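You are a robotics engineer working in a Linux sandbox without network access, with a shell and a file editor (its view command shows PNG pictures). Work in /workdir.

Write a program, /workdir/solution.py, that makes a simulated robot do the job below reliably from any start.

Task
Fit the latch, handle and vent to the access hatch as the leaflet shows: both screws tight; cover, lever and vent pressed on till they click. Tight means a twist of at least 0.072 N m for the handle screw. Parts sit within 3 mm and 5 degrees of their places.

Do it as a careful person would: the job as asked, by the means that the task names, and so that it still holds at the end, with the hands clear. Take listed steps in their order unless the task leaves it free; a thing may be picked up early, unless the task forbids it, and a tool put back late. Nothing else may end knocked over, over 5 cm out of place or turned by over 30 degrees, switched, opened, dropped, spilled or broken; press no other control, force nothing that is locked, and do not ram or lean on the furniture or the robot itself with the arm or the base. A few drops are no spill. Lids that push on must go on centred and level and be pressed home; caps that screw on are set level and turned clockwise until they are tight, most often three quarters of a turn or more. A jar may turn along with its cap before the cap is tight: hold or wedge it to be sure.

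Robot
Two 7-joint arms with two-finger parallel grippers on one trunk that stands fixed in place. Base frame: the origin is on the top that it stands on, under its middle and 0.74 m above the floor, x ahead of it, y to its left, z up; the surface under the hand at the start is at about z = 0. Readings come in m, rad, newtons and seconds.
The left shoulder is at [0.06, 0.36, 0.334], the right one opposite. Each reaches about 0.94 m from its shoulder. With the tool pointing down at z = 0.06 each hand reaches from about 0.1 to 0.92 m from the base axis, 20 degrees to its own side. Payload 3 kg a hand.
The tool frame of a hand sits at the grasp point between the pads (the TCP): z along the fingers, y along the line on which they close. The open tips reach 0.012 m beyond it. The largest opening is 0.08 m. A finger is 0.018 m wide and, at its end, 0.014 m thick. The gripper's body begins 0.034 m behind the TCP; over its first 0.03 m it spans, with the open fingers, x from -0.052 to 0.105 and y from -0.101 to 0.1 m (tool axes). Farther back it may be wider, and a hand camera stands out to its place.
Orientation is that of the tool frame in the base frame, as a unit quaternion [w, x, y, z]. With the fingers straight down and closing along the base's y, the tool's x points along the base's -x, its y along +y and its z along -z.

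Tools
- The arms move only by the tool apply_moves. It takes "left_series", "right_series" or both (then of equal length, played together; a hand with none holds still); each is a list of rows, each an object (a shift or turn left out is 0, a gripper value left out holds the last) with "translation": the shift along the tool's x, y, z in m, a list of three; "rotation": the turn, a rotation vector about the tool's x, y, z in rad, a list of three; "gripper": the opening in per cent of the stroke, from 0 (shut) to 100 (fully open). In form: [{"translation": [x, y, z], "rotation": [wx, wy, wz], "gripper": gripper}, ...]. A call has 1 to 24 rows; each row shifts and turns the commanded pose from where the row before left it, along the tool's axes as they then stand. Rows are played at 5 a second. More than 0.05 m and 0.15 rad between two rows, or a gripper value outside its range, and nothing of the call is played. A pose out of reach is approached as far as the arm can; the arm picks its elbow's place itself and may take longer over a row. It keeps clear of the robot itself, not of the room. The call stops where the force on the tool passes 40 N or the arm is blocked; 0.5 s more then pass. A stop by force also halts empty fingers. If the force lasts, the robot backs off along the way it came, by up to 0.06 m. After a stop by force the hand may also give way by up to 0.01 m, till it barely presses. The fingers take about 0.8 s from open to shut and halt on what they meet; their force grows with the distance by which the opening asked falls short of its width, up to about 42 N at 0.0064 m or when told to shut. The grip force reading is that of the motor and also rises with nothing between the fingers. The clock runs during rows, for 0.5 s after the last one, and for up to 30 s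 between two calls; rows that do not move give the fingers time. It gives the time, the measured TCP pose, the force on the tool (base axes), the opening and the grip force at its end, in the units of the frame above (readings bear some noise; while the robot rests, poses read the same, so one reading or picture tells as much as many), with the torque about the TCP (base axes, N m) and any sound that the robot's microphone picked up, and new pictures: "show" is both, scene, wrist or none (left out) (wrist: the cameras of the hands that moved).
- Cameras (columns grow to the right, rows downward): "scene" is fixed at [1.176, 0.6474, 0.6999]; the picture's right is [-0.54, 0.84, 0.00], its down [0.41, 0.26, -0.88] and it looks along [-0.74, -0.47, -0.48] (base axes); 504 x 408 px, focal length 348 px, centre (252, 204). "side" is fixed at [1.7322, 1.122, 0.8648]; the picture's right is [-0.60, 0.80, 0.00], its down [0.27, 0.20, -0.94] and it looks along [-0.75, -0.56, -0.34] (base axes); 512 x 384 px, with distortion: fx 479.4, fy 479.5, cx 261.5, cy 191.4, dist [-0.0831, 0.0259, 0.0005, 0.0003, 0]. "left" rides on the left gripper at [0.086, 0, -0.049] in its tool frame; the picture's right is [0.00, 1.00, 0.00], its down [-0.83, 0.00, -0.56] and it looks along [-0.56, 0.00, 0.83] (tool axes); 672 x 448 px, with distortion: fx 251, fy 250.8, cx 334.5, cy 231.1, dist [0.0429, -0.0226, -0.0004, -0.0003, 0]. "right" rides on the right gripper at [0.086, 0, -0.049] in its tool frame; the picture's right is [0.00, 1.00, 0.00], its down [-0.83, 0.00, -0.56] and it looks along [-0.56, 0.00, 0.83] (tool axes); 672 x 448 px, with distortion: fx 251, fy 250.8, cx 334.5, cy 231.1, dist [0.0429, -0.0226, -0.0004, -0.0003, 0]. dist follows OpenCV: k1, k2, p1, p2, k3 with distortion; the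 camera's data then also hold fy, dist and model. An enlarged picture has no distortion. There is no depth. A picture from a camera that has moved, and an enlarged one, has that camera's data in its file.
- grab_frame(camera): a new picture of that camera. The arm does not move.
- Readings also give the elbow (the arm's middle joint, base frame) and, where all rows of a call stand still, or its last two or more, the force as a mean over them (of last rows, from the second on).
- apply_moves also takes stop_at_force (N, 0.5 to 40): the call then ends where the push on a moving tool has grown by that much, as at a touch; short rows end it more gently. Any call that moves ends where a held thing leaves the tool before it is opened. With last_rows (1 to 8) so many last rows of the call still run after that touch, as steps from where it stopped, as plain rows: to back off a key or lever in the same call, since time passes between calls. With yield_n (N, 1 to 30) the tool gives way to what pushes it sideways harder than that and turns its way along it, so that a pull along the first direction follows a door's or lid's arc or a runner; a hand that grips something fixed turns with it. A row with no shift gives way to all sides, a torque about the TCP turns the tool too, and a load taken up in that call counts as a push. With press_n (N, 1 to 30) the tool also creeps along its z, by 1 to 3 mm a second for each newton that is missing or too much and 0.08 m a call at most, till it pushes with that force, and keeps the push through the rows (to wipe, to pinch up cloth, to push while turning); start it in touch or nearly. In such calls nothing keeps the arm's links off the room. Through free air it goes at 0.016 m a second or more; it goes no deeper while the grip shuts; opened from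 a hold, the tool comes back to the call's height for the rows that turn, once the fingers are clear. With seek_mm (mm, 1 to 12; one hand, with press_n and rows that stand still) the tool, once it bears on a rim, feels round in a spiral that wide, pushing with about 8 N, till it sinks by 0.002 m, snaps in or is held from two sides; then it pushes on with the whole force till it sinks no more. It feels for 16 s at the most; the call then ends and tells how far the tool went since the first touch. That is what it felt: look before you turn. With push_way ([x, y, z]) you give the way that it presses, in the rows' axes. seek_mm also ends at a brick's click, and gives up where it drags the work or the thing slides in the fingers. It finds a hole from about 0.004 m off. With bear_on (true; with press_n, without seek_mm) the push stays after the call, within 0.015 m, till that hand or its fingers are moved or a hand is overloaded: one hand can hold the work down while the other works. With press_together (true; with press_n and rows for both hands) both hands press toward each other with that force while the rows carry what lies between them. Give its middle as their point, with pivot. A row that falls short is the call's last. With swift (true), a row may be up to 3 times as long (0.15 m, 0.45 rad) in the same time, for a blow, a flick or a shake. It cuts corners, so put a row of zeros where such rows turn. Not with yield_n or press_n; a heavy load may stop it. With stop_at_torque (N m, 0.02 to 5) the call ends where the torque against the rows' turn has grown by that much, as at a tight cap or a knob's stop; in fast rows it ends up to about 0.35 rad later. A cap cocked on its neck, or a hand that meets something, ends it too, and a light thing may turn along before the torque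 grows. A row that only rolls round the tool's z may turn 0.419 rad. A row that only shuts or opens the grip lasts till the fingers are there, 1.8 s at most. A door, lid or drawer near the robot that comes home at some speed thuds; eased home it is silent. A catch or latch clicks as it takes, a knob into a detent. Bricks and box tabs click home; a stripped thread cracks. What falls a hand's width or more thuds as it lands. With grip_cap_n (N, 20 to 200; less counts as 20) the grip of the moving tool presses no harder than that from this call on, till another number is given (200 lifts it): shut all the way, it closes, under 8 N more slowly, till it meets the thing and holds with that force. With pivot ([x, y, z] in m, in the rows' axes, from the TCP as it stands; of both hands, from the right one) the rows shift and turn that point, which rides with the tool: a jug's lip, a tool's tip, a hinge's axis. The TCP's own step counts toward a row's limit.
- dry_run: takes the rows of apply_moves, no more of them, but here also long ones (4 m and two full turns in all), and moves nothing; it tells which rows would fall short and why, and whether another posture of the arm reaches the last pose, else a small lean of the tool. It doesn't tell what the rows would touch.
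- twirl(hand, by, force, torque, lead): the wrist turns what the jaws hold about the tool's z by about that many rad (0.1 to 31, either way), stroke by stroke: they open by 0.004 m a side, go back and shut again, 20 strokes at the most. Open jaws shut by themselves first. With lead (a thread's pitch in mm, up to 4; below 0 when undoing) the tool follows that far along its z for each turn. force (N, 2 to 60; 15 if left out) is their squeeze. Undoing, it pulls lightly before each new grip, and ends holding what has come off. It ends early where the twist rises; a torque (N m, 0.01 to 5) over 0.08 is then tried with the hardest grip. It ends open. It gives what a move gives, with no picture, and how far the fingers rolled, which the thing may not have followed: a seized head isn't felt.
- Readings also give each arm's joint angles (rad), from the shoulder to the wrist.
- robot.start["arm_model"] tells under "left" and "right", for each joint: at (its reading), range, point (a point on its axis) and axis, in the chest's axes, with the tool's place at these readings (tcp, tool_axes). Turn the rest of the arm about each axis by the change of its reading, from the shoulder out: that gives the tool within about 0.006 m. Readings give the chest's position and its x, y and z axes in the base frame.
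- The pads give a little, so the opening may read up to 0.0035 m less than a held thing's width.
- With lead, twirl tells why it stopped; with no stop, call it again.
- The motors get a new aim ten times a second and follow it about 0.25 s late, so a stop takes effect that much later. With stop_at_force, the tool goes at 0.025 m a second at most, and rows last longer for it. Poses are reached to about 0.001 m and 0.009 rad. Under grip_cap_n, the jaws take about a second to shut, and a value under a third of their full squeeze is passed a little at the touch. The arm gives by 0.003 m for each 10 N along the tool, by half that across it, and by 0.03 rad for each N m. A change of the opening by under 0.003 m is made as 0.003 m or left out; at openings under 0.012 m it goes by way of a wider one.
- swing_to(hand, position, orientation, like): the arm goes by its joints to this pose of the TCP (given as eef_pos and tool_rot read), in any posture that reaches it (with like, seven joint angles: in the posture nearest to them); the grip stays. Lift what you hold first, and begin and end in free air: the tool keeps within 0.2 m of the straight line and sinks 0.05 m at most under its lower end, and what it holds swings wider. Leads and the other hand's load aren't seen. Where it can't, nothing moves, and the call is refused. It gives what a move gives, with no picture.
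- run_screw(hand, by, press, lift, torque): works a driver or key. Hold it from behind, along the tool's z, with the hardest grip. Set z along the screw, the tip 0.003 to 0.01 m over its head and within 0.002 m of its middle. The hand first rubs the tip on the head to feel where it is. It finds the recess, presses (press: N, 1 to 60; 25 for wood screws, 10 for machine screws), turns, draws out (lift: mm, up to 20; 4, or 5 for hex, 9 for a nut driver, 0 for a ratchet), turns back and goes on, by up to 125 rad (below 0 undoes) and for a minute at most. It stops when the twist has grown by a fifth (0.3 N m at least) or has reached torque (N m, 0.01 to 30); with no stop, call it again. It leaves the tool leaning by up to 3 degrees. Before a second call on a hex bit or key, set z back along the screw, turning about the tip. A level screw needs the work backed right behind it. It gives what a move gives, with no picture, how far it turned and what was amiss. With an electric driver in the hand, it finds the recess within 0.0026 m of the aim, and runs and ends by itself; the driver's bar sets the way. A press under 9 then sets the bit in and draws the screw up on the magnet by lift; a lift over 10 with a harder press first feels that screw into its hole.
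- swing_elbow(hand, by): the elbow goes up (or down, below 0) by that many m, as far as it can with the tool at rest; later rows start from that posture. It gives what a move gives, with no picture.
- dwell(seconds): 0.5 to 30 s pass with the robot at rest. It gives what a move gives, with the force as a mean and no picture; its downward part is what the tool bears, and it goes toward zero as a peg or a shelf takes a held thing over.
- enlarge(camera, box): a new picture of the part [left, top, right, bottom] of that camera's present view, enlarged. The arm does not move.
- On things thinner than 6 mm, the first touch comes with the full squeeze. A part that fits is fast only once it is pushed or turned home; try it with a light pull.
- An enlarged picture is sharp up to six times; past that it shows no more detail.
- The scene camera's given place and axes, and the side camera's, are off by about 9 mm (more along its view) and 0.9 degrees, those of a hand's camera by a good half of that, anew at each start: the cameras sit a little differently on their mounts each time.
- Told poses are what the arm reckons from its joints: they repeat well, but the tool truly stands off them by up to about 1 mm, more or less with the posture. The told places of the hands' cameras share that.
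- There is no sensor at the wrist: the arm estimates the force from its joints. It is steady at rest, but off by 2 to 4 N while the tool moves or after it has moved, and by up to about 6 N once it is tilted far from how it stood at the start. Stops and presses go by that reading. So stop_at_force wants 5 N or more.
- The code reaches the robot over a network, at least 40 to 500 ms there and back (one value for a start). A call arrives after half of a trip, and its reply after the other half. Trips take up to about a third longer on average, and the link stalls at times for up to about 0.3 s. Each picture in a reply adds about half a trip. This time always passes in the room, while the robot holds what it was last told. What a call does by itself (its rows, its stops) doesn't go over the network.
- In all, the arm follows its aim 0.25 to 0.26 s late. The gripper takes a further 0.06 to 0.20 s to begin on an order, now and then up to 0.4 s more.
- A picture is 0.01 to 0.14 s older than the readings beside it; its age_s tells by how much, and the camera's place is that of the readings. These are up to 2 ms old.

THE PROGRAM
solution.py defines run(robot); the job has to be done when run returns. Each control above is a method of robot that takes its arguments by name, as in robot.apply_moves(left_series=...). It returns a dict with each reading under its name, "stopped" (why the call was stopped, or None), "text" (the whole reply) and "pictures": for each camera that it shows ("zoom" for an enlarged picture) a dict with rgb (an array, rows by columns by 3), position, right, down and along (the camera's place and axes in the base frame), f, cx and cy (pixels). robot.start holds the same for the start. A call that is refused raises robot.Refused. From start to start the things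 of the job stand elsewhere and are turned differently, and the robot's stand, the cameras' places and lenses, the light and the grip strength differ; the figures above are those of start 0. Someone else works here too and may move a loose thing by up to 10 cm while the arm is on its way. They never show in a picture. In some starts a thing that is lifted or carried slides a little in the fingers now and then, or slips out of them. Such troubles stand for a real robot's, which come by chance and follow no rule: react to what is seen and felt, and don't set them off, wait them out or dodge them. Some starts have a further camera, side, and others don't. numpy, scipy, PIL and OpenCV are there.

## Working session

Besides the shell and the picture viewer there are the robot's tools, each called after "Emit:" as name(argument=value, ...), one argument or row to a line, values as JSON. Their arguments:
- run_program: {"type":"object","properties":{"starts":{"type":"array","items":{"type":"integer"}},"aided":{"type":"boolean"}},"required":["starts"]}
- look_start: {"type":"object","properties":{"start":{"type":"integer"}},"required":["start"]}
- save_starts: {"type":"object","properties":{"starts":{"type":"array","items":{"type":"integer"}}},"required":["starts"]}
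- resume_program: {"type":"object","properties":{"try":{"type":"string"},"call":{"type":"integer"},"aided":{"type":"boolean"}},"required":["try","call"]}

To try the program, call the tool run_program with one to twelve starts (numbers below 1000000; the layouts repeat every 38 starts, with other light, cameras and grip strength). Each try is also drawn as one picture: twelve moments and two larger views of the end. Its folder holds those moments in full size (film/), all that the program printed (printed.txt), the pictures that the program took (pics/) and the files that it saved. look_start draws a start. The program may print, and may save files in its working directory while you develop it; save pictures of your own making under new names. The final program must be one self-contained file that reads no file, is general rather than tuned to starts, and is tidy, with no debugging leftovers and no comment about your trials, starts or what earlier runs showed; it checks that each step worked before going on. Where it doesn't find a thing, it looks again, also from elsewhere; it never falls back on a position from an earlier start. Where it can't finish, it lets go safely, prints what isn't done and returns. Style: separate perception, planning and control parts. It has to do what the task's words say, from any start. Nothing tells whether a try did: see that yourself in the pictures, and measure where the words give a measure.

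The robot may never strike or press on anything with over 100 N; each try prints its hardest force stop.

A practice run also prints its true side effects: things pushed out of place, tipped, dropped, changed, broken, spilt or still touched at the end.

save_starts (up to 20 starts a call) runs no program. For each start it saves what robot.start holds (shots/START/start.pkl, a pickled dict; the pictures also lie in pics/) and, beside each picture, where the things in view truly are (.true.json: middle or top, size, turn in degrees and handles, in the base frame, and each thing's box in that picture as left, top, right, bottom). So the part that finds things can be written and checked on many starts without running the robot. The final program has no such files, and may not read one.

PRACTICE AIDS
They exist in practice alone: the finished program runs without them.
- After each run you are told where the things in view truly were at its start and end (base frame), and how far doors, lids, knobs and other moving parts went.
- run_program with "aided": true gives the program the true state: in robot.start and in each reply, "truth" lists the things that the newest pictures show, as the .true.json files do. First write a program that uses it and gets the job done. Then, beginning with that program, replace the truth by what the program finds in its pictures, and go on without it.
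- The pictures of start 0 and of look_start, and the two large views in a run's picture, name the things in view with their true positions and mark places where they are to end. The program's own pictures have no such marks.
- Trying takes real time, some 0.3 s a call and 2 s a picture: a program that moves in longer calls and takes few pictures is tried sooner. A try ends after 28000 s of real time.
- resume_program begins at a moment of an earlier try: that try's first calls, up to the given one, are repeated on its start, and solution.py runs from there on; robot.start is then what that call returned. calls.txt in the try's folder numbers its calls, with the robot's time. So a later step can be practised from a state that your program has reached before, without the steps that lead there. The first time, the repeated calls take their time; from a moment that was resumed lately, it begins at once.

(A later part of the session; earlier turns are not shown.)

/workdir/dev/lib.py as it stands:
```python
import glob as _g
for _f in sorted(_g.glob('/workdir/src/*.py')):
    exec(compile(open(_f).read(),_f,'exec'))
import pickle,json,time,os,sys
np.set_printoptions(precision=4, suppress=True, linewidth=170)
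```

```bash
cd /workdir; cat src/f_moves.py src/g_control.py
```

```text
# ======================================================================================
# Planning: getting a part from where it lies to its seat
# ======================================================================================

def nudges(kind):
    """The nudges that the part will follow, the smallest first."""
    most = {SCREW: 45, LEVER: 15}.get(kind, 0 if kind.is_round else 30)
    shifts = [0] if kind is SPINDLE else [0, -12 * MM, 12 * MM, -24 * MM, 24 * MM]
    pairs = itertools.product(np.arange(-most, most + 1, 15) * DEG, shifts)
    return sorted(pairs, key=lambda nudge: abs(nudge[0]) + 25 * abs(nudge[1]))


def sources(hand, part, without=()):
    """The accesses to a loose part that leave room for the hand, the plainest first."""
    for nudge in nudges(part.kind):
        for play in (8 * MM,) if any(nudge) else (8 * MM, 4 * MM):
            access = Access(hand, part.kind, part.pose, play, [part, *without], nudge=nudge)
            if access.usable.any():
                yield access


def release_pose(world, part):
    return world.hatch.pose @ moved(part.seat.home, part.seat.short)


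def seated_like(world, part, pose):
    """The pose of the part at its seat that is most like the given one."""
    return min((world.hatch.pose @ part.seat.home @ copy for copy in part.kind.symmetries),
               key=lambda home: difference(home, pose)[1])


def has_shifted(kind, before, after, tolerance):
    return np.linalg.norm(apply(before, kind.corners) - apply(after, kind.corners), axis=1).max() > tolerance


def anchor_of(world, part):
    """The thing that shows best where the part's seat is."""
    kind = {SCREW: PLATE, COVER: PLATE, LEVER: COVER}.get(part.kind)
    return next((other for other in world.parts if other.kind is kind), world.hatch)


def seat_access(hand, part, without=()):
    way = hand.world.hatch.pose[:3, :3] @ part.seat.way
    return Access(hand, part.kind, release_pose(hand.world, part), 5 * MM, [part, *without], way)


def plan_leaving(hand, part, pose, way=-0.03 * EZ):
    """The reach by which the part that the hand holds gets to a pose, or as near above it as the fingers allow."""
    for raised in (0, 1 * MM, 2.5 * MM):
        transfer = best_transfer(Access(hand, part.kind, moved(pose, EZ * raised), 5 * MM, [part], way, Grasps.in_use(hand)))
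        if transfer:
            return transfer[0] + 400 * raised, transfer[1]
    return None


def plan_delivery(hand, part):
    transfer = plan_leaving(hand, part, release_pose(hand.world, part), hand.world.hatch.pose[:3, :3] @ part.seat.way)
    return transfer and transfer[1]


def stopovers(world, part):
    """Poses in which the part can wait on the hatch's top, clear of its holes and of what is on it."""
    kind, others = part.kind, Solids(world.solids([part, world.hatch]))
    own = Solids(kind.shape.solids)
    spots = ((-40, -42), (45, 50), (-62, -48), (65, 52)) if kind.radius < 0.05 else ((-25, -45), (30, 45), (0, 0))
    for (x, y), up, step in itertools.product(spots, kind.ups, range(1 if kind in (VENT, CASSETTE) else 12)):
        yaw = 150 * DEG * step
        pose = world.hatch.pose @ kind.lying(up, x * MM, y * MM, yaw, HATCH_TOP + 0.5 * MM)
        corners = apply(inverse(world.hatch.pose) @ pose, kind.corners)[:, :2]
        if np.all(np.abs(corners) < (0.135, 0.105)) and others.gaps(own, [pose]).min() > 8 * MM:
            yield pose


def parking_places(world, part, keep_out):
    """Poses on the bench, with room around them and away from the solids that are to be kept clear."""
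    kind = part.kind
    grid = apply(world.bench, [(x, y, 0) for x in np.arange(-0.08, 0.55, 0.015) for y in np.arange(-0.06, 0.25, 0.015)])
    low = Solids(world.solids([part]) + keep_out).distances(grid + 10 * MM * EZ).min(1) - kind.radius
    high = Solids(world.solids([part]) + keep_out).distances(grid + 70 * MM * EZ).min(1) - kind.radius
    room = np.min([low, 0.6 * high, 0.02 - 1.5 * (world.overhang(grid) + kind.radius)], 0)
    up = max(kind.ups, key=lambda up: up @ (part.pose[2, :3] if part.pose is not None else EZ))
    for rank in range(5):
        best = np.argmax(room)
        if room[best] > 3 * MM:
            for step in range(1 if kind in (VENT, CASSETTE) else 8):
                yield rank, kind.lying(up, *grid[best, :2], yaw_of(world.bench) + 135 * DEG * step, 0.5 * MM)
        room[np.linalg.norm(grid - grid[best], axis=1) < 0.04] = -1


def rank_stopovers(hand, part, seat):
    """The stopovers with the cost of getting on from there.

    Those from which the part can go straight to its seat come first, then those that lie most like them.
    """
    onward = [Access(hand, part.kind, pose, 8 * MM, [part], wanted=seat.usable) for pose in stopovers(hand.world, part)]
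    good = []
    for access in sorted(onward, key=lambda access: np.min(seat.grasps.costs + access.priors + seat.priors))[:16]:
        transfer = best_transfer(access, seat, patience=8)
        good += [(transfer[0], access.pose)] if transfer else []
    ups = [pose[2, :3] for _, pose in good] or [EZ]
    rest = [(20 + 10 * min(angle_between(access.pose[2, :3], up) for up in ups), access.pose) for access in onward]
    return sorted(good + rest, key=lambda place: round(place[0], 1))


def plan_putting(hand, part, places, source=None):
    """The reaches at the source (if the part is not held yet) and at the best of the places (cost, pose)."""
    best, found = (np.inf,), 0
    for cost, pose in places:
        if cost + 1 > best[0] or found >= 4:
            break
        if source is None:
            transfer = plan_leaving(hand, part, pose)
        else:
            transfer = best_transfer(source, Access(hand, part.kind, pose, 5 * MM, [part], wanted=source.usable),
                                     patience=8)
        if transfer:
            best, found = min(best, (cost + transfer[0], *transfer[1:]), key=lambda option: option[0]), found + 1
    return best[1:]


def plan_fetch(hand, part, places, seat=None):
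    """The reach by which to take a part so that it can go to its seat, or else to one of places()."""
    for source in itertools.islice(sources(hand, part), 6):
        direct = seat and best_transfer(source, seat)
        if direct:
            return direct[1]
        reaches = best_transfer(source) and plan_putting(hand, part, places(), source)
        if reaches:
            return reaches[0]
    return None


def some_reaches(accesses, count=40):
    """Reaches with the hand turned in many different ways."""
    found = []
    for access in itertools.islice(accesses, 8):
        costs = access.costs + access.grasps.costs[access.grasp]
        while costs.min() < np.inf and len(found) < count:
            row = np.argmin(costs)
            found += filter(None, [access.reach(row)])
            costs[np.einsum("nij,ij->n", access.tools[:, :3, :3], access.tools[row, :3, :3]) > 2.97] = np.inf
    return found


def swept_by(reach, kind):
    """The solids of hand and part along a reach."""
    hand = hand_shape(reach.opening)
    return ([solid for pose in (reach.tool, *reach.out) for solid in hand.placed(pose)]
            + [solid for pose in (reach.tool, *reach.over) for solid in kind.shape.placed(pose @ reach.held)])


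def blockers_of(solids, things):
    """The things that are in the way of the solids."""
    return [thing for thing in things
            if Solids(solids).gaps(Solids(thing.kind.shape.solids), [thing.pose]).min() < 2.5 * MM]


# ======================================================================================
# Planning: moving the hatch
# ======================================================================================

def hatch_solids(world):
    """The hatch with all that is in or on it, in its own frame."""
    riders = [solid for part in world.riders() for solid in part.kind.shape.placed(inverse(world.hatch.pose) @ part.pose)]
    return HATCH.shape.solids + riders


def leaves_seats_free(world, hatches):
    """For which of the hatch's poses the hand has room at all the seats that are still empty."""
    room, free = Solids(SURROUNDINGS.placed(world.bench) + world.solids([world.hatch, *world.parts])), True
    for part in (part for part in world.parts if not part.fitted and part.kind in (LATCH, COVER, VENT)):
        if part.kind is LATCH:
            tools = [frame((-0.062, 0.17, 0.035), downward(yaw)) for yaw in (90 * DEG, -90 * DEG)]
        else:
            tools = [frame((*part.seat.home[:2, 3], 0.065), downward(yaw * DEG)) for yaw in (0, 90, 180, 270)]
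        gaps = [room.gaps(hand_solids(30 if part.kind is LATCH else 70), hatches @ tool, 0.02, 0.0).min(1) for tool in tools]
        free &= np.sum(np.array(gaps) > 8 * MM, 0) >= (2 if part.kind is COVER else 1)
    return free


def hatch_path(start, goal):
    distance, angle = difference(start, goal)
    count = max(2, math.ceil(distance / 0.02 + angle / (10 * DEG)))
    return np.array([blend(start, goal, share) for share in np.linspace(0, 1, count + 1)])


def plan_drag(hand, path, without=()):
    """How the hand can drag the hatch furthest along the path: its poses, the wall's width and the posture."""
    world, best = hand.world, None
    for (point, yaw, width), flip in itertools.product(HATCH_WALLS, (0, math.pi)):
        space = Space(world, hand.arm, width + 8 * MM, None, [world.hatch, *world.riders(), *without])
        grasp = frame(point, downward(yaw + flip))
        tools = path @ grasp
        lift = EZ * 45 * MM
        riders = hatch_solids(world)[len(HATCH.shape.solids):]
        if riders and Solids(riders).gaps(space.hand, [grasp]).min() < 3 * MM:
            continue
        free = np.minimum(space.hand_gaps(tools), space.hand_gaps([moved(tool, lift) for tool in tools])) > 5 * MM
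        count = len(tools) if free.all() else int(np.argmin(free))
        while count > 1:
            posture, cost = space.best_posture(hand.joints, moved(tools[0], lift), *tools[:count],
                                               moved(tools[count - 1], lift))
            if posture is not None:
                best = min(best or (np.inf,), (cost - 10 * count, tools[:count], width, posture), key=lambda o: o[0])
                break
            count -= 1 + count // 5
    return best and best[1:]


def plan_hatch_move(hand, wishes=()):
    """A path for the hatch to where its seats are free and it keeps out of one of the wishes (lists of solids).

    Also gives the loose parts that have to go first, and the solids that they have to stay away from.
    """
    world, start = hand.world, hand.world.hatch.pose
    own, movable = Solids(hatch_solids(world)), [world.hatch, *world.parts]
    fixed = Solids(SURROUNDINGS.placed(world.bench)[1:] + world.solids(movable))
    steps = np.arange(-9, 10) * 15 * MM
    moves = np.array(list(itertools.product(steps, steps, np.arange(-11, 12) * 15 * DEG)))
    goals = np.array([flat(*(start[:3, 3] + (x, y, 0)), yaw_of(start) + yaw) for x, y, yaw in moves])
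    costs = np.hypot(moves[:, 0], moves[:, 1]) + 0.1 * np.abs(moves[:, 2])
    corners = apply(inverse(world.bench), np.einsum("nij,cj->nci", goals[:, :3, :3], HATCH.corners[:8]) + goals[:, None, :3, 3])
    keep = np.nonzero(np.all(corners[..., :2] < world.BENCH_TOP[1], (1, 2)) & (costs > 0))[0]
    keep = keep[fixed.gaps(Solids(HATCH.shape.solids[:1]), goals[keep], 0.01).min(1) > 4 * MM]
    keep = keep[leaves_seats_free(world, goals[keep])]
    if wishes:
        keep = keep[np.any([Solids(wish).gaps(own, goals[keep], 0.01, 0.0).min(1) > 8 * MM for wish in wishes], 0)]
    loose, options = [part for part in world.loose() if part not in world.riders()], []
    for index in keep[np.argsort(costs[keep])][:300]:
        path = hatch_path(start, goals[index])
        gaps = fixed.gaps(own, path, 0.01).min(1)
        if gaps.min() > min(gaps[0] - 1 * MM, 3 * MM):
            in_the_way = []
            for part in loose:
                gaps = Solids(part.kind.shape.placed(part.pose)).gaps(own, path, 0.01).min(1)
                in_the_way += [part] * bool(gaps.min() < min(gaps[0] - 1 * MM, 6 * MM))
            options.append((costs[index] + 0.07 * len(in_the_way), path, in_the_way))
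    for _, path, in_the_way in sorted(options, key=lambda option: option[0])[:40]:
        done = 1
        while done < len(path) and (drag := plan_drag(hand, path[done - 1:], in_the_way)):
            done += len(drag[0]) - 1
        if done == len(path):
            yield path, in_the_way, [solid for pose in path for solid in HATCH.shape.placed(pose)[:1]]


# ======================================================================================
# Control: one arm with its gripper and camera
# ======================================================================================

class Hand:
    FULL_OPENING = 0.08
    CAMERA_AXES = axes_from((-0.5623, 0, 0.8269), (-0.8269, 0, -0.5623))

    def __init__(self, robot, side, world):
        self.robot, self.side, self.world = robot, side, world
        self.arm = Arm(robot.start, side)
        self.load = None
        self.clicks = 0
        self.read(robot.start)
        self.aim = self.pose
        first = robot.start["pictures"][side]
        self.lens = Picture(first)
        self.told_mount = frame(apply(inverse(self.pose), first["position"]), self.CAMERA_AXES)
        self.mount = np.eye(4)

    def read(self, reply):
        w, x, y, z = reply[f"{self.side}_tool_rot"]
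        self.pose = frame(reply[f"{self.side}_eef_pos"], Rotation.from_quat([x, y, z, w]).as_matrix())
        self.joints = np.array(reply[f"{self.side}_joint angles"])
        self.opening = reply[f"{self.side}_finger_gap"]
        self.force = np.array(reply[f"{self.side}_wrist_force"])
        self.clicks += "click" in reply.get("text", "")
        centres = self.arm.spheres(self.arm.links(self.joints[None]))[0]
        self.world.arms[self.side] = ([(True, frame(c), np.full(3, r + 0.02)) for c, r in zip(centres, self.arm.radii)]
                                      + [(False, self.pose @ shift(0.025, 0, -0.08), np.array([0.11, 0.13, 0.12]))])
        return reply

    def space(self, opening=None, without=()):
        return Space(self.world, self.arm, self.opening if opening is None else opening, self.load, without)

    def go(self, pose, *onward, posture=None, without=()):
        """Swings through free air to the pose, in a posture from which it can glide through the onward ones."""
        if posture is None:
            posture = self.space(without=without).best_posture(self.joints, pose, *onward)[0]
        route = None if posture is None else self.space().route(self.joints, posture)
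        if route is None:
            raise Trouble("there is no free way for the arm")
        for joints in route[:-1]:
            self.swing(self.arm.forward(joints), joints)
        self.swing(pose, route[-1])

    def go_to_any(self, options):
        """Goes to the start of the first of the options (cost, poses, posture) that it can get to."""
        trouble = Trouble("the arm can't reach the place")
        for _, poses, posture in options:
            try:
                self.go(poses[0], posture=posture)
                return poses
            except Trouble as error:
                trouble = error
                if isinstance(error, Dropped):
                    break
        raise trouble

    def swing(self, pose, joints, halvings=2):
        x, y, z, w = Rotation.from_matrix(pose[:3, :3]).as_quat()
        try:
            reply = self.read(self.robot.swing_to(hand=self.side, position=pose[:3, 3].tolist(),
                                                  orientation=[w, x, y, z], like=joints.tolist()))
        except self.robot.Refused as refusal:
            if not halvings:
                raise Trouble(f"a swing was refused ({refusal})") from None
            half_way = (self.joints + joints) / 2
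            self.swing(self.arm.forward(half_way), half_way, halvings - 1)
            return self.swing(pose, joints, halvings - 1)
        self.settle(pose, reply)
        if reply["stopped"] or difference(self.pose, pose)[0] > 5 * MM:
            raise Trouble(f"a swing did not arrive ({reply['stopped']})")

    def settle(self, wanted, reply):
        """Keeps track of the pose that the motors aim at, and of whether the load is still there."""
        distance, angle = difference(self.pose, wanted)
        self.aim = self.pose if reply["stopped"] or distance > 8 * MM or angle > 0.1 else wanted
        if self.load is not None and (self.opening < 1 * MM or "left the" in (reply["stopped"] or "")):
            raise Dropped(f"the {self.load[0].name} slipped out of the fingers")

    def play(self, rows, **options):
        return self.read(self.robot.apply_moves(**{f"{self.side}_series": rows}, **options))

    def glide(self, *poses, step=15 * MM, **options):
        """Moves along straight lines through the poses, by at most a step per row. Tells how far short it ended."""
        path = [self.aim]
        for pose in poses:
            distance, angle = difference(path[-1], pose)
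            count = max(1, math.ceil(max(distance / step, angle / min(8 * step, 0.14))))
            path += [blend(path[-1], pose, (i + 1) / count) for i in range(count)]
        for first in range(0, len(path) - 1, 24):
            part = path[first:first + 25]
            steps = [inverse(a) @ b for a, b in zip(part, part[1:])]
            reply = self.play([{"translation": s[:3, 3].tolist(), "rotation": vector_of(s[:3, :3]).tolist()}
                               for s in steps], **options)
            self.settle(part[-1], reply)
            if self.aim is not part[-1]:
                break
        return difference(self.pose, poses[-1])[0]

    def feel_along(self, *poses, force=8, step=4 * MM):
        """Glides till it meets something. A stop that does not come again at the same place was no touch."""
        poses, before = list(poses), np.inf
        while True:
            short = self.glide(poses[0], step=step, stop_at_force=force)
            if short < 1.5 * MM and len(poses) > 1:
                poses, before = poses[1:], np.inf
            elif short < 1.5 * MM or before - short < 2 * MM:
                return difference(self.pose, poses[-1])[0]
            else:
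                before = short
                self.glide(blend(self.pose, poses[0], -3 * MM / short))

    def get_clear(self):
        """Lifts the hand into free air."""
        lifted = self.space().lifted(self.aim)
        if lifted is not None and difference(lifted, self.aim)[0] > 1 * MM:
            self.glide(lifted, step=8 * MM)

    def set_opening(self, opening):
        if abs(opening - self.opening) > 1.5 * MM:
            self.play([{"gripper": float(np.clip(100 * opening / self.FULL_OPENING, 0, 100))}])

    def grip(self, force):
        self.play([{"gripper": 0}], grip_cap_n=force)

    def zoom(self, points, margin=0.0):
        """An enlarged picture of the part of the view that holds the points."""
        pixels, depth = self.lens.project(np.array(points), self.pose @ self.told_mount @ self.mount)
        low, high = np.clip([pixels.min(0), pixels.max(0)], 0, self.lens.size)
        half = (high - low) / 2 + margin * self.lens.focal / depth.min()
        half = self.lens.size / 2 * np.clip((2 * half / self.lens.size).max(), 1 / 6, 1)
        middle = np.clip((low + high) / 2, half, self.lens.size - half)
        reply = self.robot.enlarge(camera=self.side, box=[*(middle - half).tolist(), *(middle + half).tolist()])
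        picture = Picture(reply["pictures"]["zoom"], self.mount)
        self.pose = picture.told @ inverse(self.told_mount)
        picture.in_the_way = hand_shape(self.opening).placed(self.pose)[:9]
        return picture

    def wide_picture(self):
        return Picture(self.robot.grab_frame(camera=self.side)["pictures"][self.side])
```

```bash
cd /workdir; cat src/h_sight.py src/i_handling.py
```

```text
# ======================================================================================
# Control: looking
# ======================================================================================

def look_for_bench(hands):
    """Raises both hands, looks across the bench from there, and gives its rough pose."""
    for hand in hands:
        hand.glide(frame((*hand.pose[:2, 3], 0.46), hand.pose[:3, :3]), step=45 * MM)
    found = [(0.0, None)]
    for aside in (0, 25 * DEG, -25 * DEG, 55 * DEG, -55 * DEG):
        for hand in hands:
            place = place_of(plan_rest(hand))
            yaw = math.atan2(-place[1], 0.5 - place[0]) - aside * np.sign(place[1])
            hand.go(frame(place, downward(yaw, 5 * DEG)))
            picture = hand.wide_picture()
            found += [find_bench(picture, near) for _, near in sorted(yellow_places(picture), key=lambda b: -b[0])[:3]]
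        score, bench = max(found, key=lambda item: item[0])
        if aside and score > 0.14:
            return bench
    raise Trouble("the bench with the driver was not found")


def level_points(pose, xs, ys, z):
    return apply(pose, [(x, y, z) for x in xs for y in ys])


class Sight:
    """Moves the camera of a hand about and keeps the world up to date with what it shows."""

    PATCH = np.array([[-0.2, -0.11], [0.59, 0.31]])
    TILES = ((-0.06, 0.18), (0.19, 0.18), (0.44, 0.18), (0.44, -0.01), (0.19, -0.01), (-0.06, -0.01))
    SURE = 0.55

    def __init__(self, hand):
        self.hand, self.world = hand, hand.world

    def views(self, points, distance, slant, count=1, earlier=(), without=(), margin=12 * MM, azimuth=None):
        """Pictures of the points from so many sides."""
        pictures = []
        for _ in range(count):
            eyes = [place_of(picture.pose) for picture in (*earlier, *pictures)]
            self.hand.go_to_any(plan_views(self.hand, points, distance, slant, eyes, azimuth, without))
            pictures.append(self.hand.zoom(points, margin))
        return pictures

    def match(self, thing, pictures, poses, pose_spread, reach, restarts=0, pivot=None):
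        hand, blockers = self.hand, self.world.solids([thing])
        if hand.load is not None and thing.pose is not None:
            blockers += hand.load[0].shape.placed(hand.pose @ hand.load[1])
        return best_fit(pictures, thing.kind.shape, poses, pose_spread, reach, blockers, restarts, pivot)

    # The whole bench

    def tile_view(self, x, y, earlier):
        """A picture of one tile of the bench. A later one makes a point of what the earlier ones missed."""
        points = level_points(self.world.bench, x + np.linspace(-0.125, 0.125, 9), y + np.linspace(-0.095, 0.095, 7), 4 * MM)
        fixed = self.world.solids(self.world.parts)
        points = points[Solids(fixed + SURROUNDINGS.placed(self.world.bench)).distances(points).min(-1) > 0]
        if len(points) < 4:
            return []
        missed = [points[hidden(points, place_of(picture.pose), fixed)] for picture in earlier]
        try:
            return self.views(np.vstack([points] + 3 * missed), 0.33, (20 if earlier else 12) * DEG, 1, earlier)
        except Trouble:
            return []

    def scan(self, earlier=None):
        """One more picture of each tile, added to its earlier ones."""
        return [before + self.tile_view(*tile, before) for tile, before in zip(self.TILES, earlier or [[]] * 6)]

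    def survey(self):
        """Finds the hatch, the error of the camera's mount, the exact place of the holders, and the parts."""
        world, spindle = self.world, next(part for part in self.world.parts if part.kind is SPINDLE)
        tiles = self.scan()
        world.hatch.pose = find_hatch(sum(tiles, []), world.bench, self.PATCH, world.shapes()).pose
        tiles = self.scan(tiles)
        far = sum(tiles, [])
        fit = calibrate(far, self.views(self.recess_points(), 0.16, 35 * DEG, 3), self.hand.mount, world.hatch.pose, [])
        if fit.score < 0.6:
            raise Trouble("the hatch was not found")
        world.hatch.pose = fit.pose
        world.bench = refine_bench(far, world.bench, [(HATCH.shape, fit.pose)]).pose
        world.driver.pose, spindle.pose = world.bench @ DRIVER_IN_HOLDER, world.bench @ SPINDLE_IN_HOLDER
        world.is_surveyed = True
        self.list_parts(far)

    def list_parts(self, pictures):
        """Finds the parts whose places are not known, the plainest first."""
        order = (VENT, COVER, PLATE, LATCH, CASSETTE, LEVER, SPINDLE, SCREW)
        for part in sorted((part for part in self.world.parts if part.pose is None), key=lambda p: order.index(p.kind)):
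            fits = self.candidates(part, pictures, self.PATCH, False)
            part.pose = fits[0].pose if fits and fits[0].merit > 0.4 else None

    def review(self):
        """Looks over the whole bench again, for things that are no longer where they were."""
        self.locate_hatch()
        pictures = sum(self.scan(self.scan()), [])
        for part in self.world.loose():
            fit = self.match(part, pictures, [part.pose], LYING_SPREAD, 3 * MM)
            if fit.score < 0.35 and part.kind is not SPINDLE:
                part.pose = None
        self.list_parts(pictures)

    # The hatch

    def recess_points(self):
        return level_points(self.world.hatch.pose @ SPINDLE_AXIS, (-0.035, 0.035), (-0.035, 0.057), HATCH_TOP)

    def locate_hatch(self):
        """Checks the hatch's pose from above, and searches for it where it has gone."""
        world, hatch = self.world, self.world.hatch
        pictures = self.views(level_points(hatch.pose, (-0.125, 0.125), (-0.095, 0.095), HATCH_TOP), 0.3, 20 * DEG, margin=0.04)
        fit = self.match(hatch, pictures, [hatch.pose], spread(6, 6, 0, 0, 0, 3), 8 * MM)
        for _ in range(2):
            if fit.score > 0.65:
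                break
            pictures += sum(self.scan(), [])
            fit = find_hatch(pictures, world.bench, self.PATCH, world.shapes([hatch, *world.parts]))
            fit = best_fit(pictures, HATCH.shape, [fit.pose], spread(6, 6, 0, 0, 0, 3), 8 * MM, world.solids([hatch, *world.parts]))
        if fit.score < 0.55:
            raise Trouble("the hatch was not found")
        world.move_hatch(fit.pose)

    def refit_hatch(self, pictures, near, anchor=None):
        """Corrects the hatch's pose by what close pictures show around a place, of it or of a part on it."""
        hatch = self.world.hatch
        anchor = anchor or hatch
        fit = self.match(anchor, pictures, [anchor.pose], spread(2, 2, 0, 0, 0, 0.3), 3 * MM, pivot=frame(near))
        if fit.score < 0.45:
            raise Trouble("the hatch is not where it was")
        self.world.move_hatch(fit.pose @ inverse(anchor.pose) @ hatch.pose)

    # Loose parts

    def candidates(self, part, pictures, patch, thorough):
        world = self.world
        solids = Solids(world.solids([part]))

        def is_free(height):
            return lambda places: solids.distances(places + (height + 4 * MM) * EZ).min(-1) > 3 * MM

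        def on_hatch(places):
            inside = is_inside(False, np.array([0.125, 0.095, 1]), apply(inverse(world.hatch.pose), places))
            return inside & is_free(HATCH_TOP)(places)

        levels = [(0.0, (lambda places: True) if part.kind is LEVER else is_free(0.0))]
        if part.was_held:
            levels.append((HATCH_TOP, on_hatch))
        return search_part(part.kind, pictures, world.bench, patch, world.shapes([part]), levels, thorough)

    def confirm(self, part, pose):
        """Looks closely at a place where the part may be, and tells whether it is there."""
        kind, part.pose = part.kind, pose
        pictures = self.views(apply(pose, kind.corners), 0.14 + kind.radius, 28 * DEG, 2, without=[part])
        rests = [] if kind in (LEVER, SPINDLE) else resting_like(self.world, kind, pose)
        fits = [self.match(part, pictures, rests, LYING_SPREAD, 4 * MM, 2)] if rests else []
        if not fits or fits[0].merit < 0.7:
            fits.append(self.match(part, pictures, [pose], STANDING_SPREAD if kind is SPINDLE else 0.6 * PROPPED_SPREAD,
                                   4 * MM, 6))
            fits[-1].merit -= 0.08 * bool(rests)
        fit = max(fits, key=lambda fit: fit.merit)
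        part.pose = fit.pose if fit.merit > self.SURE else None
        return part.pose is not None

    def locate(self, part):
        """Finds a part: where it was, else around there, else anywhere on the bench."""
        world = self.world
        if part.pose is not None:
            part.last_place = part.middle
            if self.confirm(part, part.pose):
                return
        for wide in (False, True, True)[part.last_place is None:]:
            if wide:
                self.locate_hatch()
                pictures, patch = sum(self.scan(self.scan()), []), self.PATCH
            else:
                x, y, _ = apply(inverse(world.bench), part.last_place)
                patch = np.clip([(x - 0.13, y - 0.13), (x + 0.13, y + 0.13)], *self.PATCH)
                pictures = self.views(level_points(world.bench, *np.linspace(*patch, 6).T, 0.02), 0.3, 18 * DEG, 3)
            tried = []
            for thorough in (False, True):
                for fit in self.candidates(part, pictures, patch, thorough)[:3]:
                    if fit.merit > 0.4 and all(max(difference(fit.pose, pose) / np.array([5 * MM, 0.2])) > 1 for pose in tried):
                        tried.append(fit.pose)
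                        if self.confirm(part, fit.pose):
                            return
        raise Lost(f"the {part.name} was not found")

    def glance(self, thing, pose_spread):
        """Corrects a thing's pose by one picture from where the hand is, if that shows enough of it."""
        picture = self.hand.zoom(apply(thing.pose, thing.kind.corners), 8 * MM)
        fit = self.match(thing, [picture], [thing.pose], pose_spread, 3 * MM)
        if fit.share > 0.3:
            if fit.score < 0.4:
                raise Trouble(f"the {thing.name} is not where it was")
            thing.pose = fit.pose

    # What the hand holds

    def measure_load(self, thing, guesses=(), picture=None):
        """Measures how a thing sits between the fingers."""
        hand, (kind, held) = self.hand, self.hand.load
        picture = picture or hand.zoom(apply(hand.pose @ held, kind.corners), 10 * MM)
        poses = [hand.pose @ guess for guess in (held, *guesses)]
        fit = self.match(thing, [picture], poses, NUDGED_SPREAD if guesses else HELD_SPREAD[kind], 2.5 * MM, pivot=hand.pose)
        if fit.score < 0.7:
            slid = self.match(thing, [picture], poses, SLID_SPREAD, 6 * MM, 10, pivot=hand.pose)
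            fit = slid if slid.score > fit.score + 0.1 else fit
        if fit.score < 0.4:
            raise Trouble(f"the {thing.name} does not sit in the fingers as it should")
        hand.load = kind, inverse(hand.pose) @ fit.pose

    # What has been fitted

    def inspect(self, part):
        """Looks at a part that was left at its seat. Gives its pose there, or None if it is not there."""
        world, kind = self.world, part.kind
        home = seated_like(world, part, part.pose)
        points = apply(home, kind.corners)
        points = points[points[:, 2] > 0.05] if kind is not LATCH else points[kind.corners[:, 1] > 0.05]
        azimuths = [yaw_of(home) + turned * DEG for turned in (60, 120)] if kind is LATCH else [None, None]
        pictures = []
        for azimuth in azimuths:
            pictures += self.views(points, 0.13 + kind.radius, (45 if kind is LATCH else 32) * DEG, 1, pictures,
                                   [world.hatch, *world.riders()][kind is LATCH:], 25 * MM, azimuth)
        guess, part.pose = part.pose, home
        self.refit_hatch(pictures, points.mean(0), anchor_of(world, part))
        home = part.pose
        blockers = world.solids([part, world.hatch] if kind is CASSETTE else [part])
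        fit = best_fit(pictures, kind.shape, [home, guess], SEATED_SPREAD, 3 * MM, blockers, 2)
        return fit.pose if fit.score > 0.4 else None


# ======================================================================================
# Control: taking, putting down and making room
# ======================================================================================

class Handling:
    """Moves things about with one hand."""

    FIRM, GENTLE = 200, 25

    def __init__(self, hand, sight):
        self.hand, self.sight, self.world = hand, sight, hand.world
        self.held = None

    def take(self, thing, reach):
        hand, kind, planned = self.hand, thing.kind, thing.pose
        has_room = hand.space(hand.FULL_OPENING).gaps(reach.out[-1:])[0] > 8 * MM
        hand.set_opening(hand.FULL_OPENING if has_room else reach.opening)
        hand.go(*reach.out[::-1], reach.tool, *reach.over, without=[thing])
        self.sight.glance(thing, GLANCE_SPREAD)
        correction = thing.pose @ inverse(planned)
        way_in = [correction @ pose for pose in (*reach.out[::-1], reach.tool)]
        hand.set_opening(reach.opening)
        if hand.feel_along(*way_in[1:]) > 2 * MM:
            hand.glide(*way_in[-2::-1])
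            raise Trouble(f"the fingers met something on their way to the {thing.name}")
        hand.grip(self.GENTLE if kind in (COVER, VENT) else self.FIRM)
        if hand.opening < 0.6 * grasps_of(kind).widths[reach.grasp] - 3 * MM and not reach.is_nudged or hand.opening < 1 * MM:
            hand.set_opening(reach.opening)
            hand.glide(*way_in[-2::-1])
            raise Trouble(f"the fingers missed the {thing.name}")
        unturned = inverse(hand.pose) @ thing.pose
        unturned[1, 3] -= apply(unturned, place_of(inverse(reach.held)))[1]
        thing.last_place, thing.pose, thing.was_held = thing.middle, None, True
        self.held, hand.load = thing, (kind, reach.held)
        hand.glide(*(correction @ pose for pose in reach.over), step=8 * MM)
        self.sight.measure_load(thing, [blend(reach.held, unturned, share) for share in (0.5, 1)] if reach.is_nudged else ())

    def let_go(self, opening, way_out):
        """Opens the fingers and leaves by a way that is given as seen from the tool."""
        hand, thing, tool = self.hand, self.held, self.hand.aim
        thing.pose = hand.pose @ hand.load[1]
        self.held = hand.load = None
        hand.set_opening(opening)
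        hand.glide(*(tool @ pose for pose in way_out), step=8 * MM)

    def put_down(self, places):
        """Leaves the held part at the best of the places."""
        hand, part = self.hand, self.held
        for _ in range(3):
            reaches = plan_putting(hand, part, places)
            if not reaches:
                break
            reach, held = reaches[0], hand.load[1]
            hand.go(*reach.over[::-1], reach.tool, *reach.out, without=[part])
            self.sight.measure_load(part)
            if has_shifted(part.kind, held, hand.load[1], 2 * MM):
                continue
            hand.glide(reach.over[0])
            if hand.feel_along(reach.tool) < 4 * MM:
                return self.let_go(reach.opening, [inverse(reach.tool) @ pose for pose in reach.out])
            hand.glide(*reach.over)
            places = [place for place in places if np.linalg.norm(place[1][:2, 3] - (reach.tool @ held)[:2, 3]) > 0.03]
        raise Trouble(f"there is no place to put the {part.name} down")

    def park(self, part, keep_out):
        """Moves a loose part out of the way, if it can be reached, and tells whether it could."""
        self.sight.locate(part)
        places = list(parking_places(self.world, part, keep_out))
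        reach = plan_fetch(self.hand, part, lambda: places)
        if reach:
            self.take(part, reach)
            self.put_down(places)
        return bool(reach)

    def drag_hatch(self, goal):
        """Slides the hatch over the bench by one of its walls, in as many strokes as that takes."""
        hand, world, lift = self.hand, self.world, EZ * 45 * MM
        for _ in range(6):
            distance, angle = difference(world.hatch.pose, goal)
            if distance < 6 * MM and angle < 3 * DEG:
                return
            planned = world.hatch.pose
            drag = plan_drag(hand, hatch_path(planned, goal))
            if not drag:
                break
            tools, width, posture = drag
            hand.set_opening(width + 8 * MM)
            hand.go(moved(tools[0], lift), posture=posture)
            around = level_points(planned @ VENT_AXIS, (-0.04, 0.07), (-0.08, 0.04), HATCH_TOP)
            self.sight.refit_hatch([hand.zoom(around)], place_of(tools[0]))
            grasp = inverse(planned) @ tools[0]
            if hand.feel_along(world.hatch.pose @ grasp) < 2 * MM:
                hand.grip(self.FIRM)
                hand.glide(*tools[1:], step=5 * MM)
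                world.move_hatch(flat(*(hand.pose @ inverse(grasp))[:2, 3], 0, yaw_of(hand.pose @ inverse(grasp))))
                hand.set_opening(width + 8 * MM)
            hand.glide(moved(hand.pose, lift), step=8 * MM)
            self.sight.locate_hatch()
        raise Trouble("the hatch could not be slid to where it is needed")

    def move_hatch(self, wishes=()):
        for path, in_the_way, keep_out in itertools.islice(plan_hatch_move(self.hand, wishes), 4):
            if all(self.park(part, keep_out) for part in in_the_way):
                return self.drag_hatch(path[-1])
        raise Trouble("there is no room to move the hatch")

    def make_way(self, part, at_seat):
        """Moves what keeps the hand from a part, or from its seat."""
        hand, world = self.hand, self.world
        others = [other for other in world.loose() if other is not part]
        if at_seat:
            accesses, movable = [seat_access(hand, part, others)], others
        else:
            accesses, movable = sources(hand, part, [world.hatch, *world.riders(), *others]), [world.hatch, *others]
        rooms = [swept_by(reach, part.kind) for reach in some_reaches(accesses)]
        options = [(room, blockers_of(room, movable)) for room in rooms]
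        for room, blockers in sorted(options, key=lambda option: len(option[1]) + 2 * (world.hatch in option[1]))[:4]:
            if blockers == [world.hatch]:
                return self.move_hatch([room for room, blockers in options if blockers == [world.hatch]])
            if blockers and all(self.park(other, room) for other in blockers if other is not world.hatch):
                return
        raise Trouble(f"the hand can't get at the {part.name}" + "'s seat" * at_seat)

    def fetch(self, part):
        """Gets the part into the hand in a way that lets it go to its seat, and gives the reach there."""
        hand, world = self.hand, self.world
        for _ in range(9):
            if self.held is None:
                if not leaves_seats_free(world, world.hatch.pose[None]).all():
                    self.move_hatch()
                self.sight.locate(part)
            seat = seat_access(hand, part)
            stops = functools.cache(functools.partial(rank_stopovers, hand, part, seat))
            if self.held is None:
                is_open = bool(best_transfer(seat))
                reach = is_open and plan_fetch(hand, part, stops, seat)
                if not reach:
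                    self.make_way(part, at_seat=not is_open)
                    continue
                self.take(part, reach)
            delivery = plan_delivery(hand, part)
            if delivery:
                return delivery
            self.put_down(stops())
        raise Trouble(f"the {part.name} could not be got into the right grip")
```

```bash
cd /workdir; cat src/j_job.py dev/rig.py
```

```text
# ======================================================================================
# The job
# ======================================================================================

class Job:
    ATTEMPTS = 6
    PRESS_FORCE = 30
    SCREW_TORQUE = 0.12
    # For the parts that click on: the height of the face to press, and the opening to press it with.
    PRESSED = {COVER: (14.8 * MM, 30 * MM), LEVER: (44.8 * MM, 0.0), VENT: (20.7 * MM, 20 * MM)}

    def __init__(self, robot):
        self.robot, self.world = robot, World()
        self.hands = [Hand(robot, side, self.world) for side in ("left", "right")]
        self.hand = self.sight = self.handling = None
        self.left_at_seat = None
        self.tight = []

    def steps(self):
        parts = self.world.parts
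        screws = [part for part in parts if part.kind is SCREW]
        first, last = parts.index(screws[0]) + len(screws), functools.partial
        return ([("find the hatch and the parts", self.get_ready)]
                + [(f"fit the {part.name}", last(self.fit, part)) for part in parts[:first]]
                + [(f"tighten the {screw.name}", last(self.tighten, screw)) for screw in screws]
                + [("put the driver back", self.return_driver)]
                + [(f"fit the {part.name}", last(self.fit, part)) for part in parts[first:]])

    def get_ready(self):
        world = self.world
        world.bench = look_for_bench(self.hands)
        world.driver.pose = world.bench @ DRIVER_IN_HOLDER
        poses = [world.bench @ frame((x, y, 0.25), downward(0)) for x in (0, 0.25, 0.5) for y in (0, 0.1, 0.2)]
        idle, self.hand = sorted(self.hands[::-1], key=lambda hand: sum(len(hand.arm.postures(pose)) > 0 for pose in poses))
        idle.go(plan_rest(idle))
        self.sight = Sight(self.hand)
        self.handling = Handling(self.hand, self.sight)
        self.sight.survey()

    # Fitting a part

    def fit(self, part):
        if self.left_at_seat is not part:
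            self.insert(part, self.handling.fetch(part))
        if part.kind is LATCH:
            self.push_latch(part)
        elif part.kind in self.PRESSED:
            self.press(part)
        self.check(part)

    def align(self, part):
        """Measures the seat and the part in the fingers in one picture."""
        hand, world = self.hand, self.world
        seat = apply(release_pose(world, part), part.kind.corners)
        around = level_points(frame(seat.mean(0) * (1, 1, 0)), (-0.035, 0.035), (-0.035, 0.035), HATCH_TOP)
        picture = hand.zoom(np.vstack([around, apply(hand.pose @ hand.load[1], part.kind.corners)]), 5 * MM)
        self.sight.measure_load(part, picture=picture)
        self.sight.refit_hatch([picture], seat.mean(0), anchor_of(world, part))

    def insert(self, part, reach):
        hand, world, planned = self.hand, self.world, self.hand.load[1]
        copy = inverse(release_pose(world, part)) @ reach.tool @ planned
        way = world.hatch.pose[:3, :3] @ part.seat.way

        def tool_at(offset):
            return moved(release_pose(world, part) @ copy @ inverse(hand.load[1]), offset)

        hand.go(*reach.over[::-1], reach.tool, *reach.out, without=[part])
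        self.align(part)
        if has_shifted(part.kind, planned, hand.load[1], 3 * MM):
            raise Trouble(f"the {part.name} has slid in the fingers")
        hand.glide(tool_at(-way))
        self.align(part)
        hand.glide(tool_at(-way))
        across = axes_from(way, EY if abs(way[2]) else EZ)[:, :2]
        for offset in [(0, 0)] + [(r * math.cos(a), r * math.sin(a)) for r in (0.8, 1.6) for a in np.arange(6) * 2.1 + r]:
            aside = across @ offset * MM
            hand.glide(tool_at(aside + unit(way) * ((hand.aim - tool_at(0))[:3, 3] @ unit(way))))
            if hand.feel_along(tool_at(aside), step=3 * MM) < 1.5 * MM or part.kind in self.PRESSED and self.is_entered(part):
                self.left_at_seat = part
                return self.handling.let_go(reach.opening, [inverse(reach.tool) @ pose for pose in reach.out])
            hand.glide(moved(hand.pose, -3 * MM * unit(way)))
        hand.glide(tool_at(-way))
        raise Trouble(f"the {part.name} does not go into its seat")

    def is_entered(self, part):
        """Whether a part that has to be pressed on has come to where that begins."""
        height = (inverse(self.world.hatch.pose @ part.seat.home) @ self.hand.pose @ self.hand.load[1])[2, 3]
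        return height < {COVER: 5 * MM, LEVER: 12 * MM, VENT: 8 * MM}[part.kind]

    def push_latch(self, latch):
        """Pushes the latch home by its faceplate, with a finger on either side of the bolt."""
        hand, world = self.hand, self.world
        home = world.hatch.pose @ latch.seat.home
        out = max((inverse(home) @ latch.pose)[1, 3], 0) + 8 * MM
        hand.set_opening(24 * MM)
        ends = [home @ frame((0, 69 * MM, 13.5 * MM), downward(yaw)) for yaw in (90 * DEG, -90 * DEG)]
        paths = [[moved(end, home[:3, 1] * out + EZ * 0.05), moved(end, home[:3, 1] * out), end] for end in ends]
        above, before, end = hand.go_to_any(cheapest(hand.space(without=[latch]), hand.joints, [(0, p) for p in paths], 2))
        if hand.feel_along(before) < 2 * MM:
            hand.feel_along(end, step=3 * MM)
            latch.pose = home
        hand.glide(before, above)

    def press(self, part):
        """Presses a part on from above, with the fingertips."""
        hand, world = self.hand, self.world
        height, opening = self.PRESSED[part.kind]
        top = world.hatch.pose @ part.seat.home @ shift(z=height + Grasps.TIP)
        hand.set_opening(opening)
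        tools = [frame(place_of(top), downward(yaw_of(top) + yaw)) for yaw in np.arange(8) * 45 * DEG]
        room = hand.space(without=[part]).hand_gaps(tools)
        options = [(0.0, [moved(tool, EZ * 0.04), tool]) for tool, gap in zip(tools, room) if gap > 2 * MM]
        above, tool = hand.go_to_any(cheapest(hand.space(without=[part]), hand.joints, options, 3))
        hand.glide(moved(tool, EZ * 15 * MM))
        hand.glide(moved(tool, -EZ * 12 * MM), step=1.5 * MM, stop_at_force=self.PRESS_FORCE)
        hand.glide(above)
        part.pose = seated_like(world, part, part.pose)

    def check(self, part):
        """Looks whether the part sits at its seat. If it does not, it counts as loose again."""
        pose = self.sight.inspect(part)
        if pose is None:
            self.left_at_seat = None
            raise Trouble(f"the {part.name} is not at its seat")
        home = seated_like(self.world, part, pose)
        off = apply(inverse(home) @ pose, part.kind.corners) - part.kind.corners
        part.pose = pose
        aside, above = np.linalg.norm(off[:, :2].mean(0)), off[:, 2].max()
        if part.kind is SCREW:
            is_home = aside < 3 * MM and above < 20 * MM
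        else:
            is_home = aside < 2 * MM and above < (3 * MM if part.kind in (SPINDLE, CASSETTE) else 1.5 * MM)
        if not is_home:
            if not (part.kind is LATCH or part.kind in self.PRESSED and aside < 2 * MM):
                self.left_at_seat = None
            raise Trouble(f"the {part.name} is {aside / MM:.1f} mm beside and {above / MM:.1f} mm above its seat")
        part.pose, part.fitted, self.left_at_seat = pose if part.kind is SCREW else home, True, None

    # The screws

    def take_driver(self):
        hand, driver = self.hand, self.world.driver
        points = apply(driver.pose, DRIVER.corners)
        pictures = self.sight.views(points[points[:, 2] > 0.08], 0.22, 45 * DEG, 2, without=[driver])
        fit = self.sight.match(driver, pictures, [driver.pose], spread(2, 2, 0.5, 2, 2, 8), 5 * MM, 2)
        if fit.score < 0.4:
            raise Trouble("the driver is not in its holder")
        driver.pose = fit.pose
        from_behind = grasps_of(DRIVER).poses[:, 2, 2] < -0.999
        transfer = best_transfer(Access(hand, DRIVER, driver.pose, 20 * MM, [driver], -0.08 * EZ, wanted=from_behind))
        if not transfer:
            raise Trouble("the hand can't get at the driver")
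        self.handling.take(driver, transfer[1])

    def tighten(self, screw):
        hand, world, driver = self.hand, self.world, self.world.driver
        if self.handling.held is not driver:
            self.take_driver()

        def tool_at(yaw, height):
            rotation = downward(yaw)
            return frame(apply(screw.pose, (0, 0, 3.6 * MM)) + EZ * height - rotation @ place_of(hand.load[1]), rotation)

        head, solids = apply(screw.pose, SCREW.corners), world.solids([screw])
        options = []
        for yaw in np.arange(12) * 30 * DEG:
            poses = [tool_at(yaw, 0.04), tool_at(yaw, -0.015)]
            if hand.space().hand_gaps(poses).min() > 15 * MM:
                options.append((3 * hidden(head, place_of(poses[1] @ hand.told_mount), solids).mean(), poses))
        above = hand.go_to_any(cheapest(hand.space(), hand.joints, options, 3))[0]
        yaw = yaw_of(above) + math.pi
        for height in (12 * MM, 6 * MM):
            hand.glide(tool_at(yaw, height))
            self.sight.measure_load(driver)
            self.sight.glance(screw, spread(1.5, 1.5, 0.3, 1, 1, 0))
        hand.glide(tool_at(yaw, 5 * MM))
        reply = hand.read(self.robot.run_screw(hand=hand.side, by=120, press=10, torque=self.SCREW_TORQUE))
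        hand.aim = hand.pose
        hand.glide(moved(hand.pose, EZ * 0.045))

    def return_driver(self):
        hand, world, driver = self.hand, self.world, self.world.driver
        transfer = plan_leaving(hand, driver, world.bench @ DRIVER_IN_HOLDER, -0.072 * EZ)
        if not transfer:
            raise Trouble("the driver can't be got to its holder")
        reach = transfer[1]
        hand.go(*reach.over[::-1], reach.tool, *reach.out, without=[driver])
        self.sight.measure_load(driver)
        tool = world.bench @ DRIVER_IN_HOLDER @ inverse(hand.load[1])
        hand.glide(moved(tool, EZ * 0.072))
        if hand.feel_along(tool) > 4 * MM:
            hand.glide(moved(tool, EZ * 0.085))
            raise Trouble("the driver does not go into its holder")
        self.handling.let_go(reach.opening, [inverse(reach.tool) @ pose for pose in reach.out])

    # Going on after trouble

    def recover(self, trouble, attempt):
        hand, handling = self.hand, self.handling
        if handling is None:
            return
        if isinstance(trouble, Dropped):
            handling.held.last_place = place_of(hand.pose)
            handling.held = hand.load = None
        hand.get_clear()
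        if handling.held is None and self.world.is_surveyed:
            hand.set_opening(hand.FULL_OPENING)
            if attempt % 2:
                self.sight.review()
            else:
                self.sight.locate_hatch()

    def insist(self, name, step):
        trouble = None
        for attempt in range(self.ATTEMPTS):
            try:
                if trouble is not None:
                    self.recover(trouble, attempt - 1)
                step()
                return True
            except Trouble as error:
                print(f"Trouble while trying to {name}: {error}.")
                trouble = error
        return False

    def run(self):
        steps = self.steps()
        for index, (name, step) in enumerate(steps):
            if not self.insist(name, step):
                print("Not done:", ", ".join(name for name, _ in steps[index:]) + ".")
                return


def run(robot):
    Job(robot).run()
# dev harness around the real job: logging, overlays, checkpoints
import lib
from h import *
STATE=dict(k=0,robot=None)
def f1(v): return '['+' '.join('%.1f'%x for x in v)+']'
def dshow(T): a,b=show(T); return f1(a)+f1(b)
def log(*a): print('  #%d t%.0f'%(STATE['robot'].n,STATE['robot'].last['t']),*a,flush=True)
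_bf=lib.best_fit
def bf(pictures,shape,poses,sp,reach,blockers,restarts=0,pivot=None):
    f=_bf(pictures,shape,poses,sp,reach,blockers,restarts,pivot); fr=sys._getframe(1); who=fr.f_code.co_name
    if who=='match': who=fr.f_back.f_code.co_name
    if who!='search_part':
        name=[k.name for k in vars(lib).values() if isinstance(k,Kind) and k.shape is shape]; name=name[0] if name else 'x'; STATE['k']+=1
        mid=apply(poses[0],shape.corners().mean(0)); P=frame(mid,pivot[:3,:3] if who=='measure_load' else None)
        log(f"{STATE['k']} {who} {name} s{f.score:.2f} sh{f.share:.2f} d",dshow(inverse(P)@f.pose@inverse(poses[0])@P))
        os.makedirs('my',exist_ok=True); ps=f.pictures[-2:]
        cv2.imwrite(f"my/{STATE['k']:03d}_{who}_{name}.jpg",np.hstack([overlay(p,shape,f.pose,f.camera(f.pictures.index(p)),blockers,gain=1.3) for p in ps]))
    return f
lib.best_fit=bf
def wrap_method(cls,name,before=None,after=None):
    f=getattr(cls,name)
    def g(self,*a,**k):
        if before: before(self,*a,**k)
        r=f(self,*a,**k)
        if after: after(self,r,*a,**k)
        return r
    setattr(cls,name,g)
lean=lambda T:np.arccos(min(1,-T[2,2]))/DEG
wrap_method(Handling,'take',lambda s,t,r:log('TAKE',t.name,'lean %.0f'%lean(r.tool),'open %.0f'%(r.opening/MM),'nudged'*r.is_nudged,'tcp',f1(place_of(inverse(r.held))/MM)),lambda s,_,t,r:log('gap %.1f'%(s.hand.opening/MM)))
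wrap_method(Handling,'let_go',lambda s,*a:log('LETGO',s.held.name,'lean %.0f'%lean(s.hand.pose),'F',f1(s.hand.force),'at',dshow(inverse(s.world.hatch.pose)@s.hand.pose@s.hand.load[1])))
wrap_method(Handling,'drag_hatch',lambda s,g:log('DRAG',dshow(inverse(s.world.bench)@s.world.hatch.pose),'->',dshow(inverse(s.world.bench)@g)))
wrap_method(Handling,'make_way',lambda s,p,at_seat:log('MAKEWAY',p.name,at_seat))
wrap_method(Handling,'park',lambda s,p,k:log('PARK',p.name))
wrap_method(Sight,'survey',None,lambda s,_:log('SURVEY',s.hand.side,'mount',dshow(s.hand.mount),'missing',[p.name for p in s.world.parts if p.pose is None]))
def rd(s,r,reply):
    if STATE['robot'] is None: return
    e=' | '.join(l for l in extra(reply).split(' | ') if l and not l.startswith(('stopped','the call','Enlarged'))) if 'text' in reply else ''
    if reply.get('stopped') or e and reply is not s.robot.start: log('REPLY',(reply.get('stopped') or '')[:70],e[:330],'z %.1f'%(s.pose[2,3]/MM),'F',f1(s.force))
wrap_method(Hand,'read',None,rd)
def go(robot,ck=None,upto=None,patch=None):
    robot=Proxy(robot); t0=time.time()
    if ck: job,first,STATE['k']=restore(ck,robot)
    else: job,first=Job(robot),0
    STATE['robot']=robot
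    if patch: patch(job)
    for i,(name,step) in list(enumerate(job.steps()))[first:upto]:
        print('STEP',i,name,'real %.0f'%(time.time()-t0))
        if not job.insist(name,step): print('GAVE UP',name); break
        checkpoint(str(i+1),robot,(job,i+1,STATE['k']))
    print('END real %.0f'%(time.time()-t0),'calls',robot.n,'t',robot.last['t'])
    return job
```

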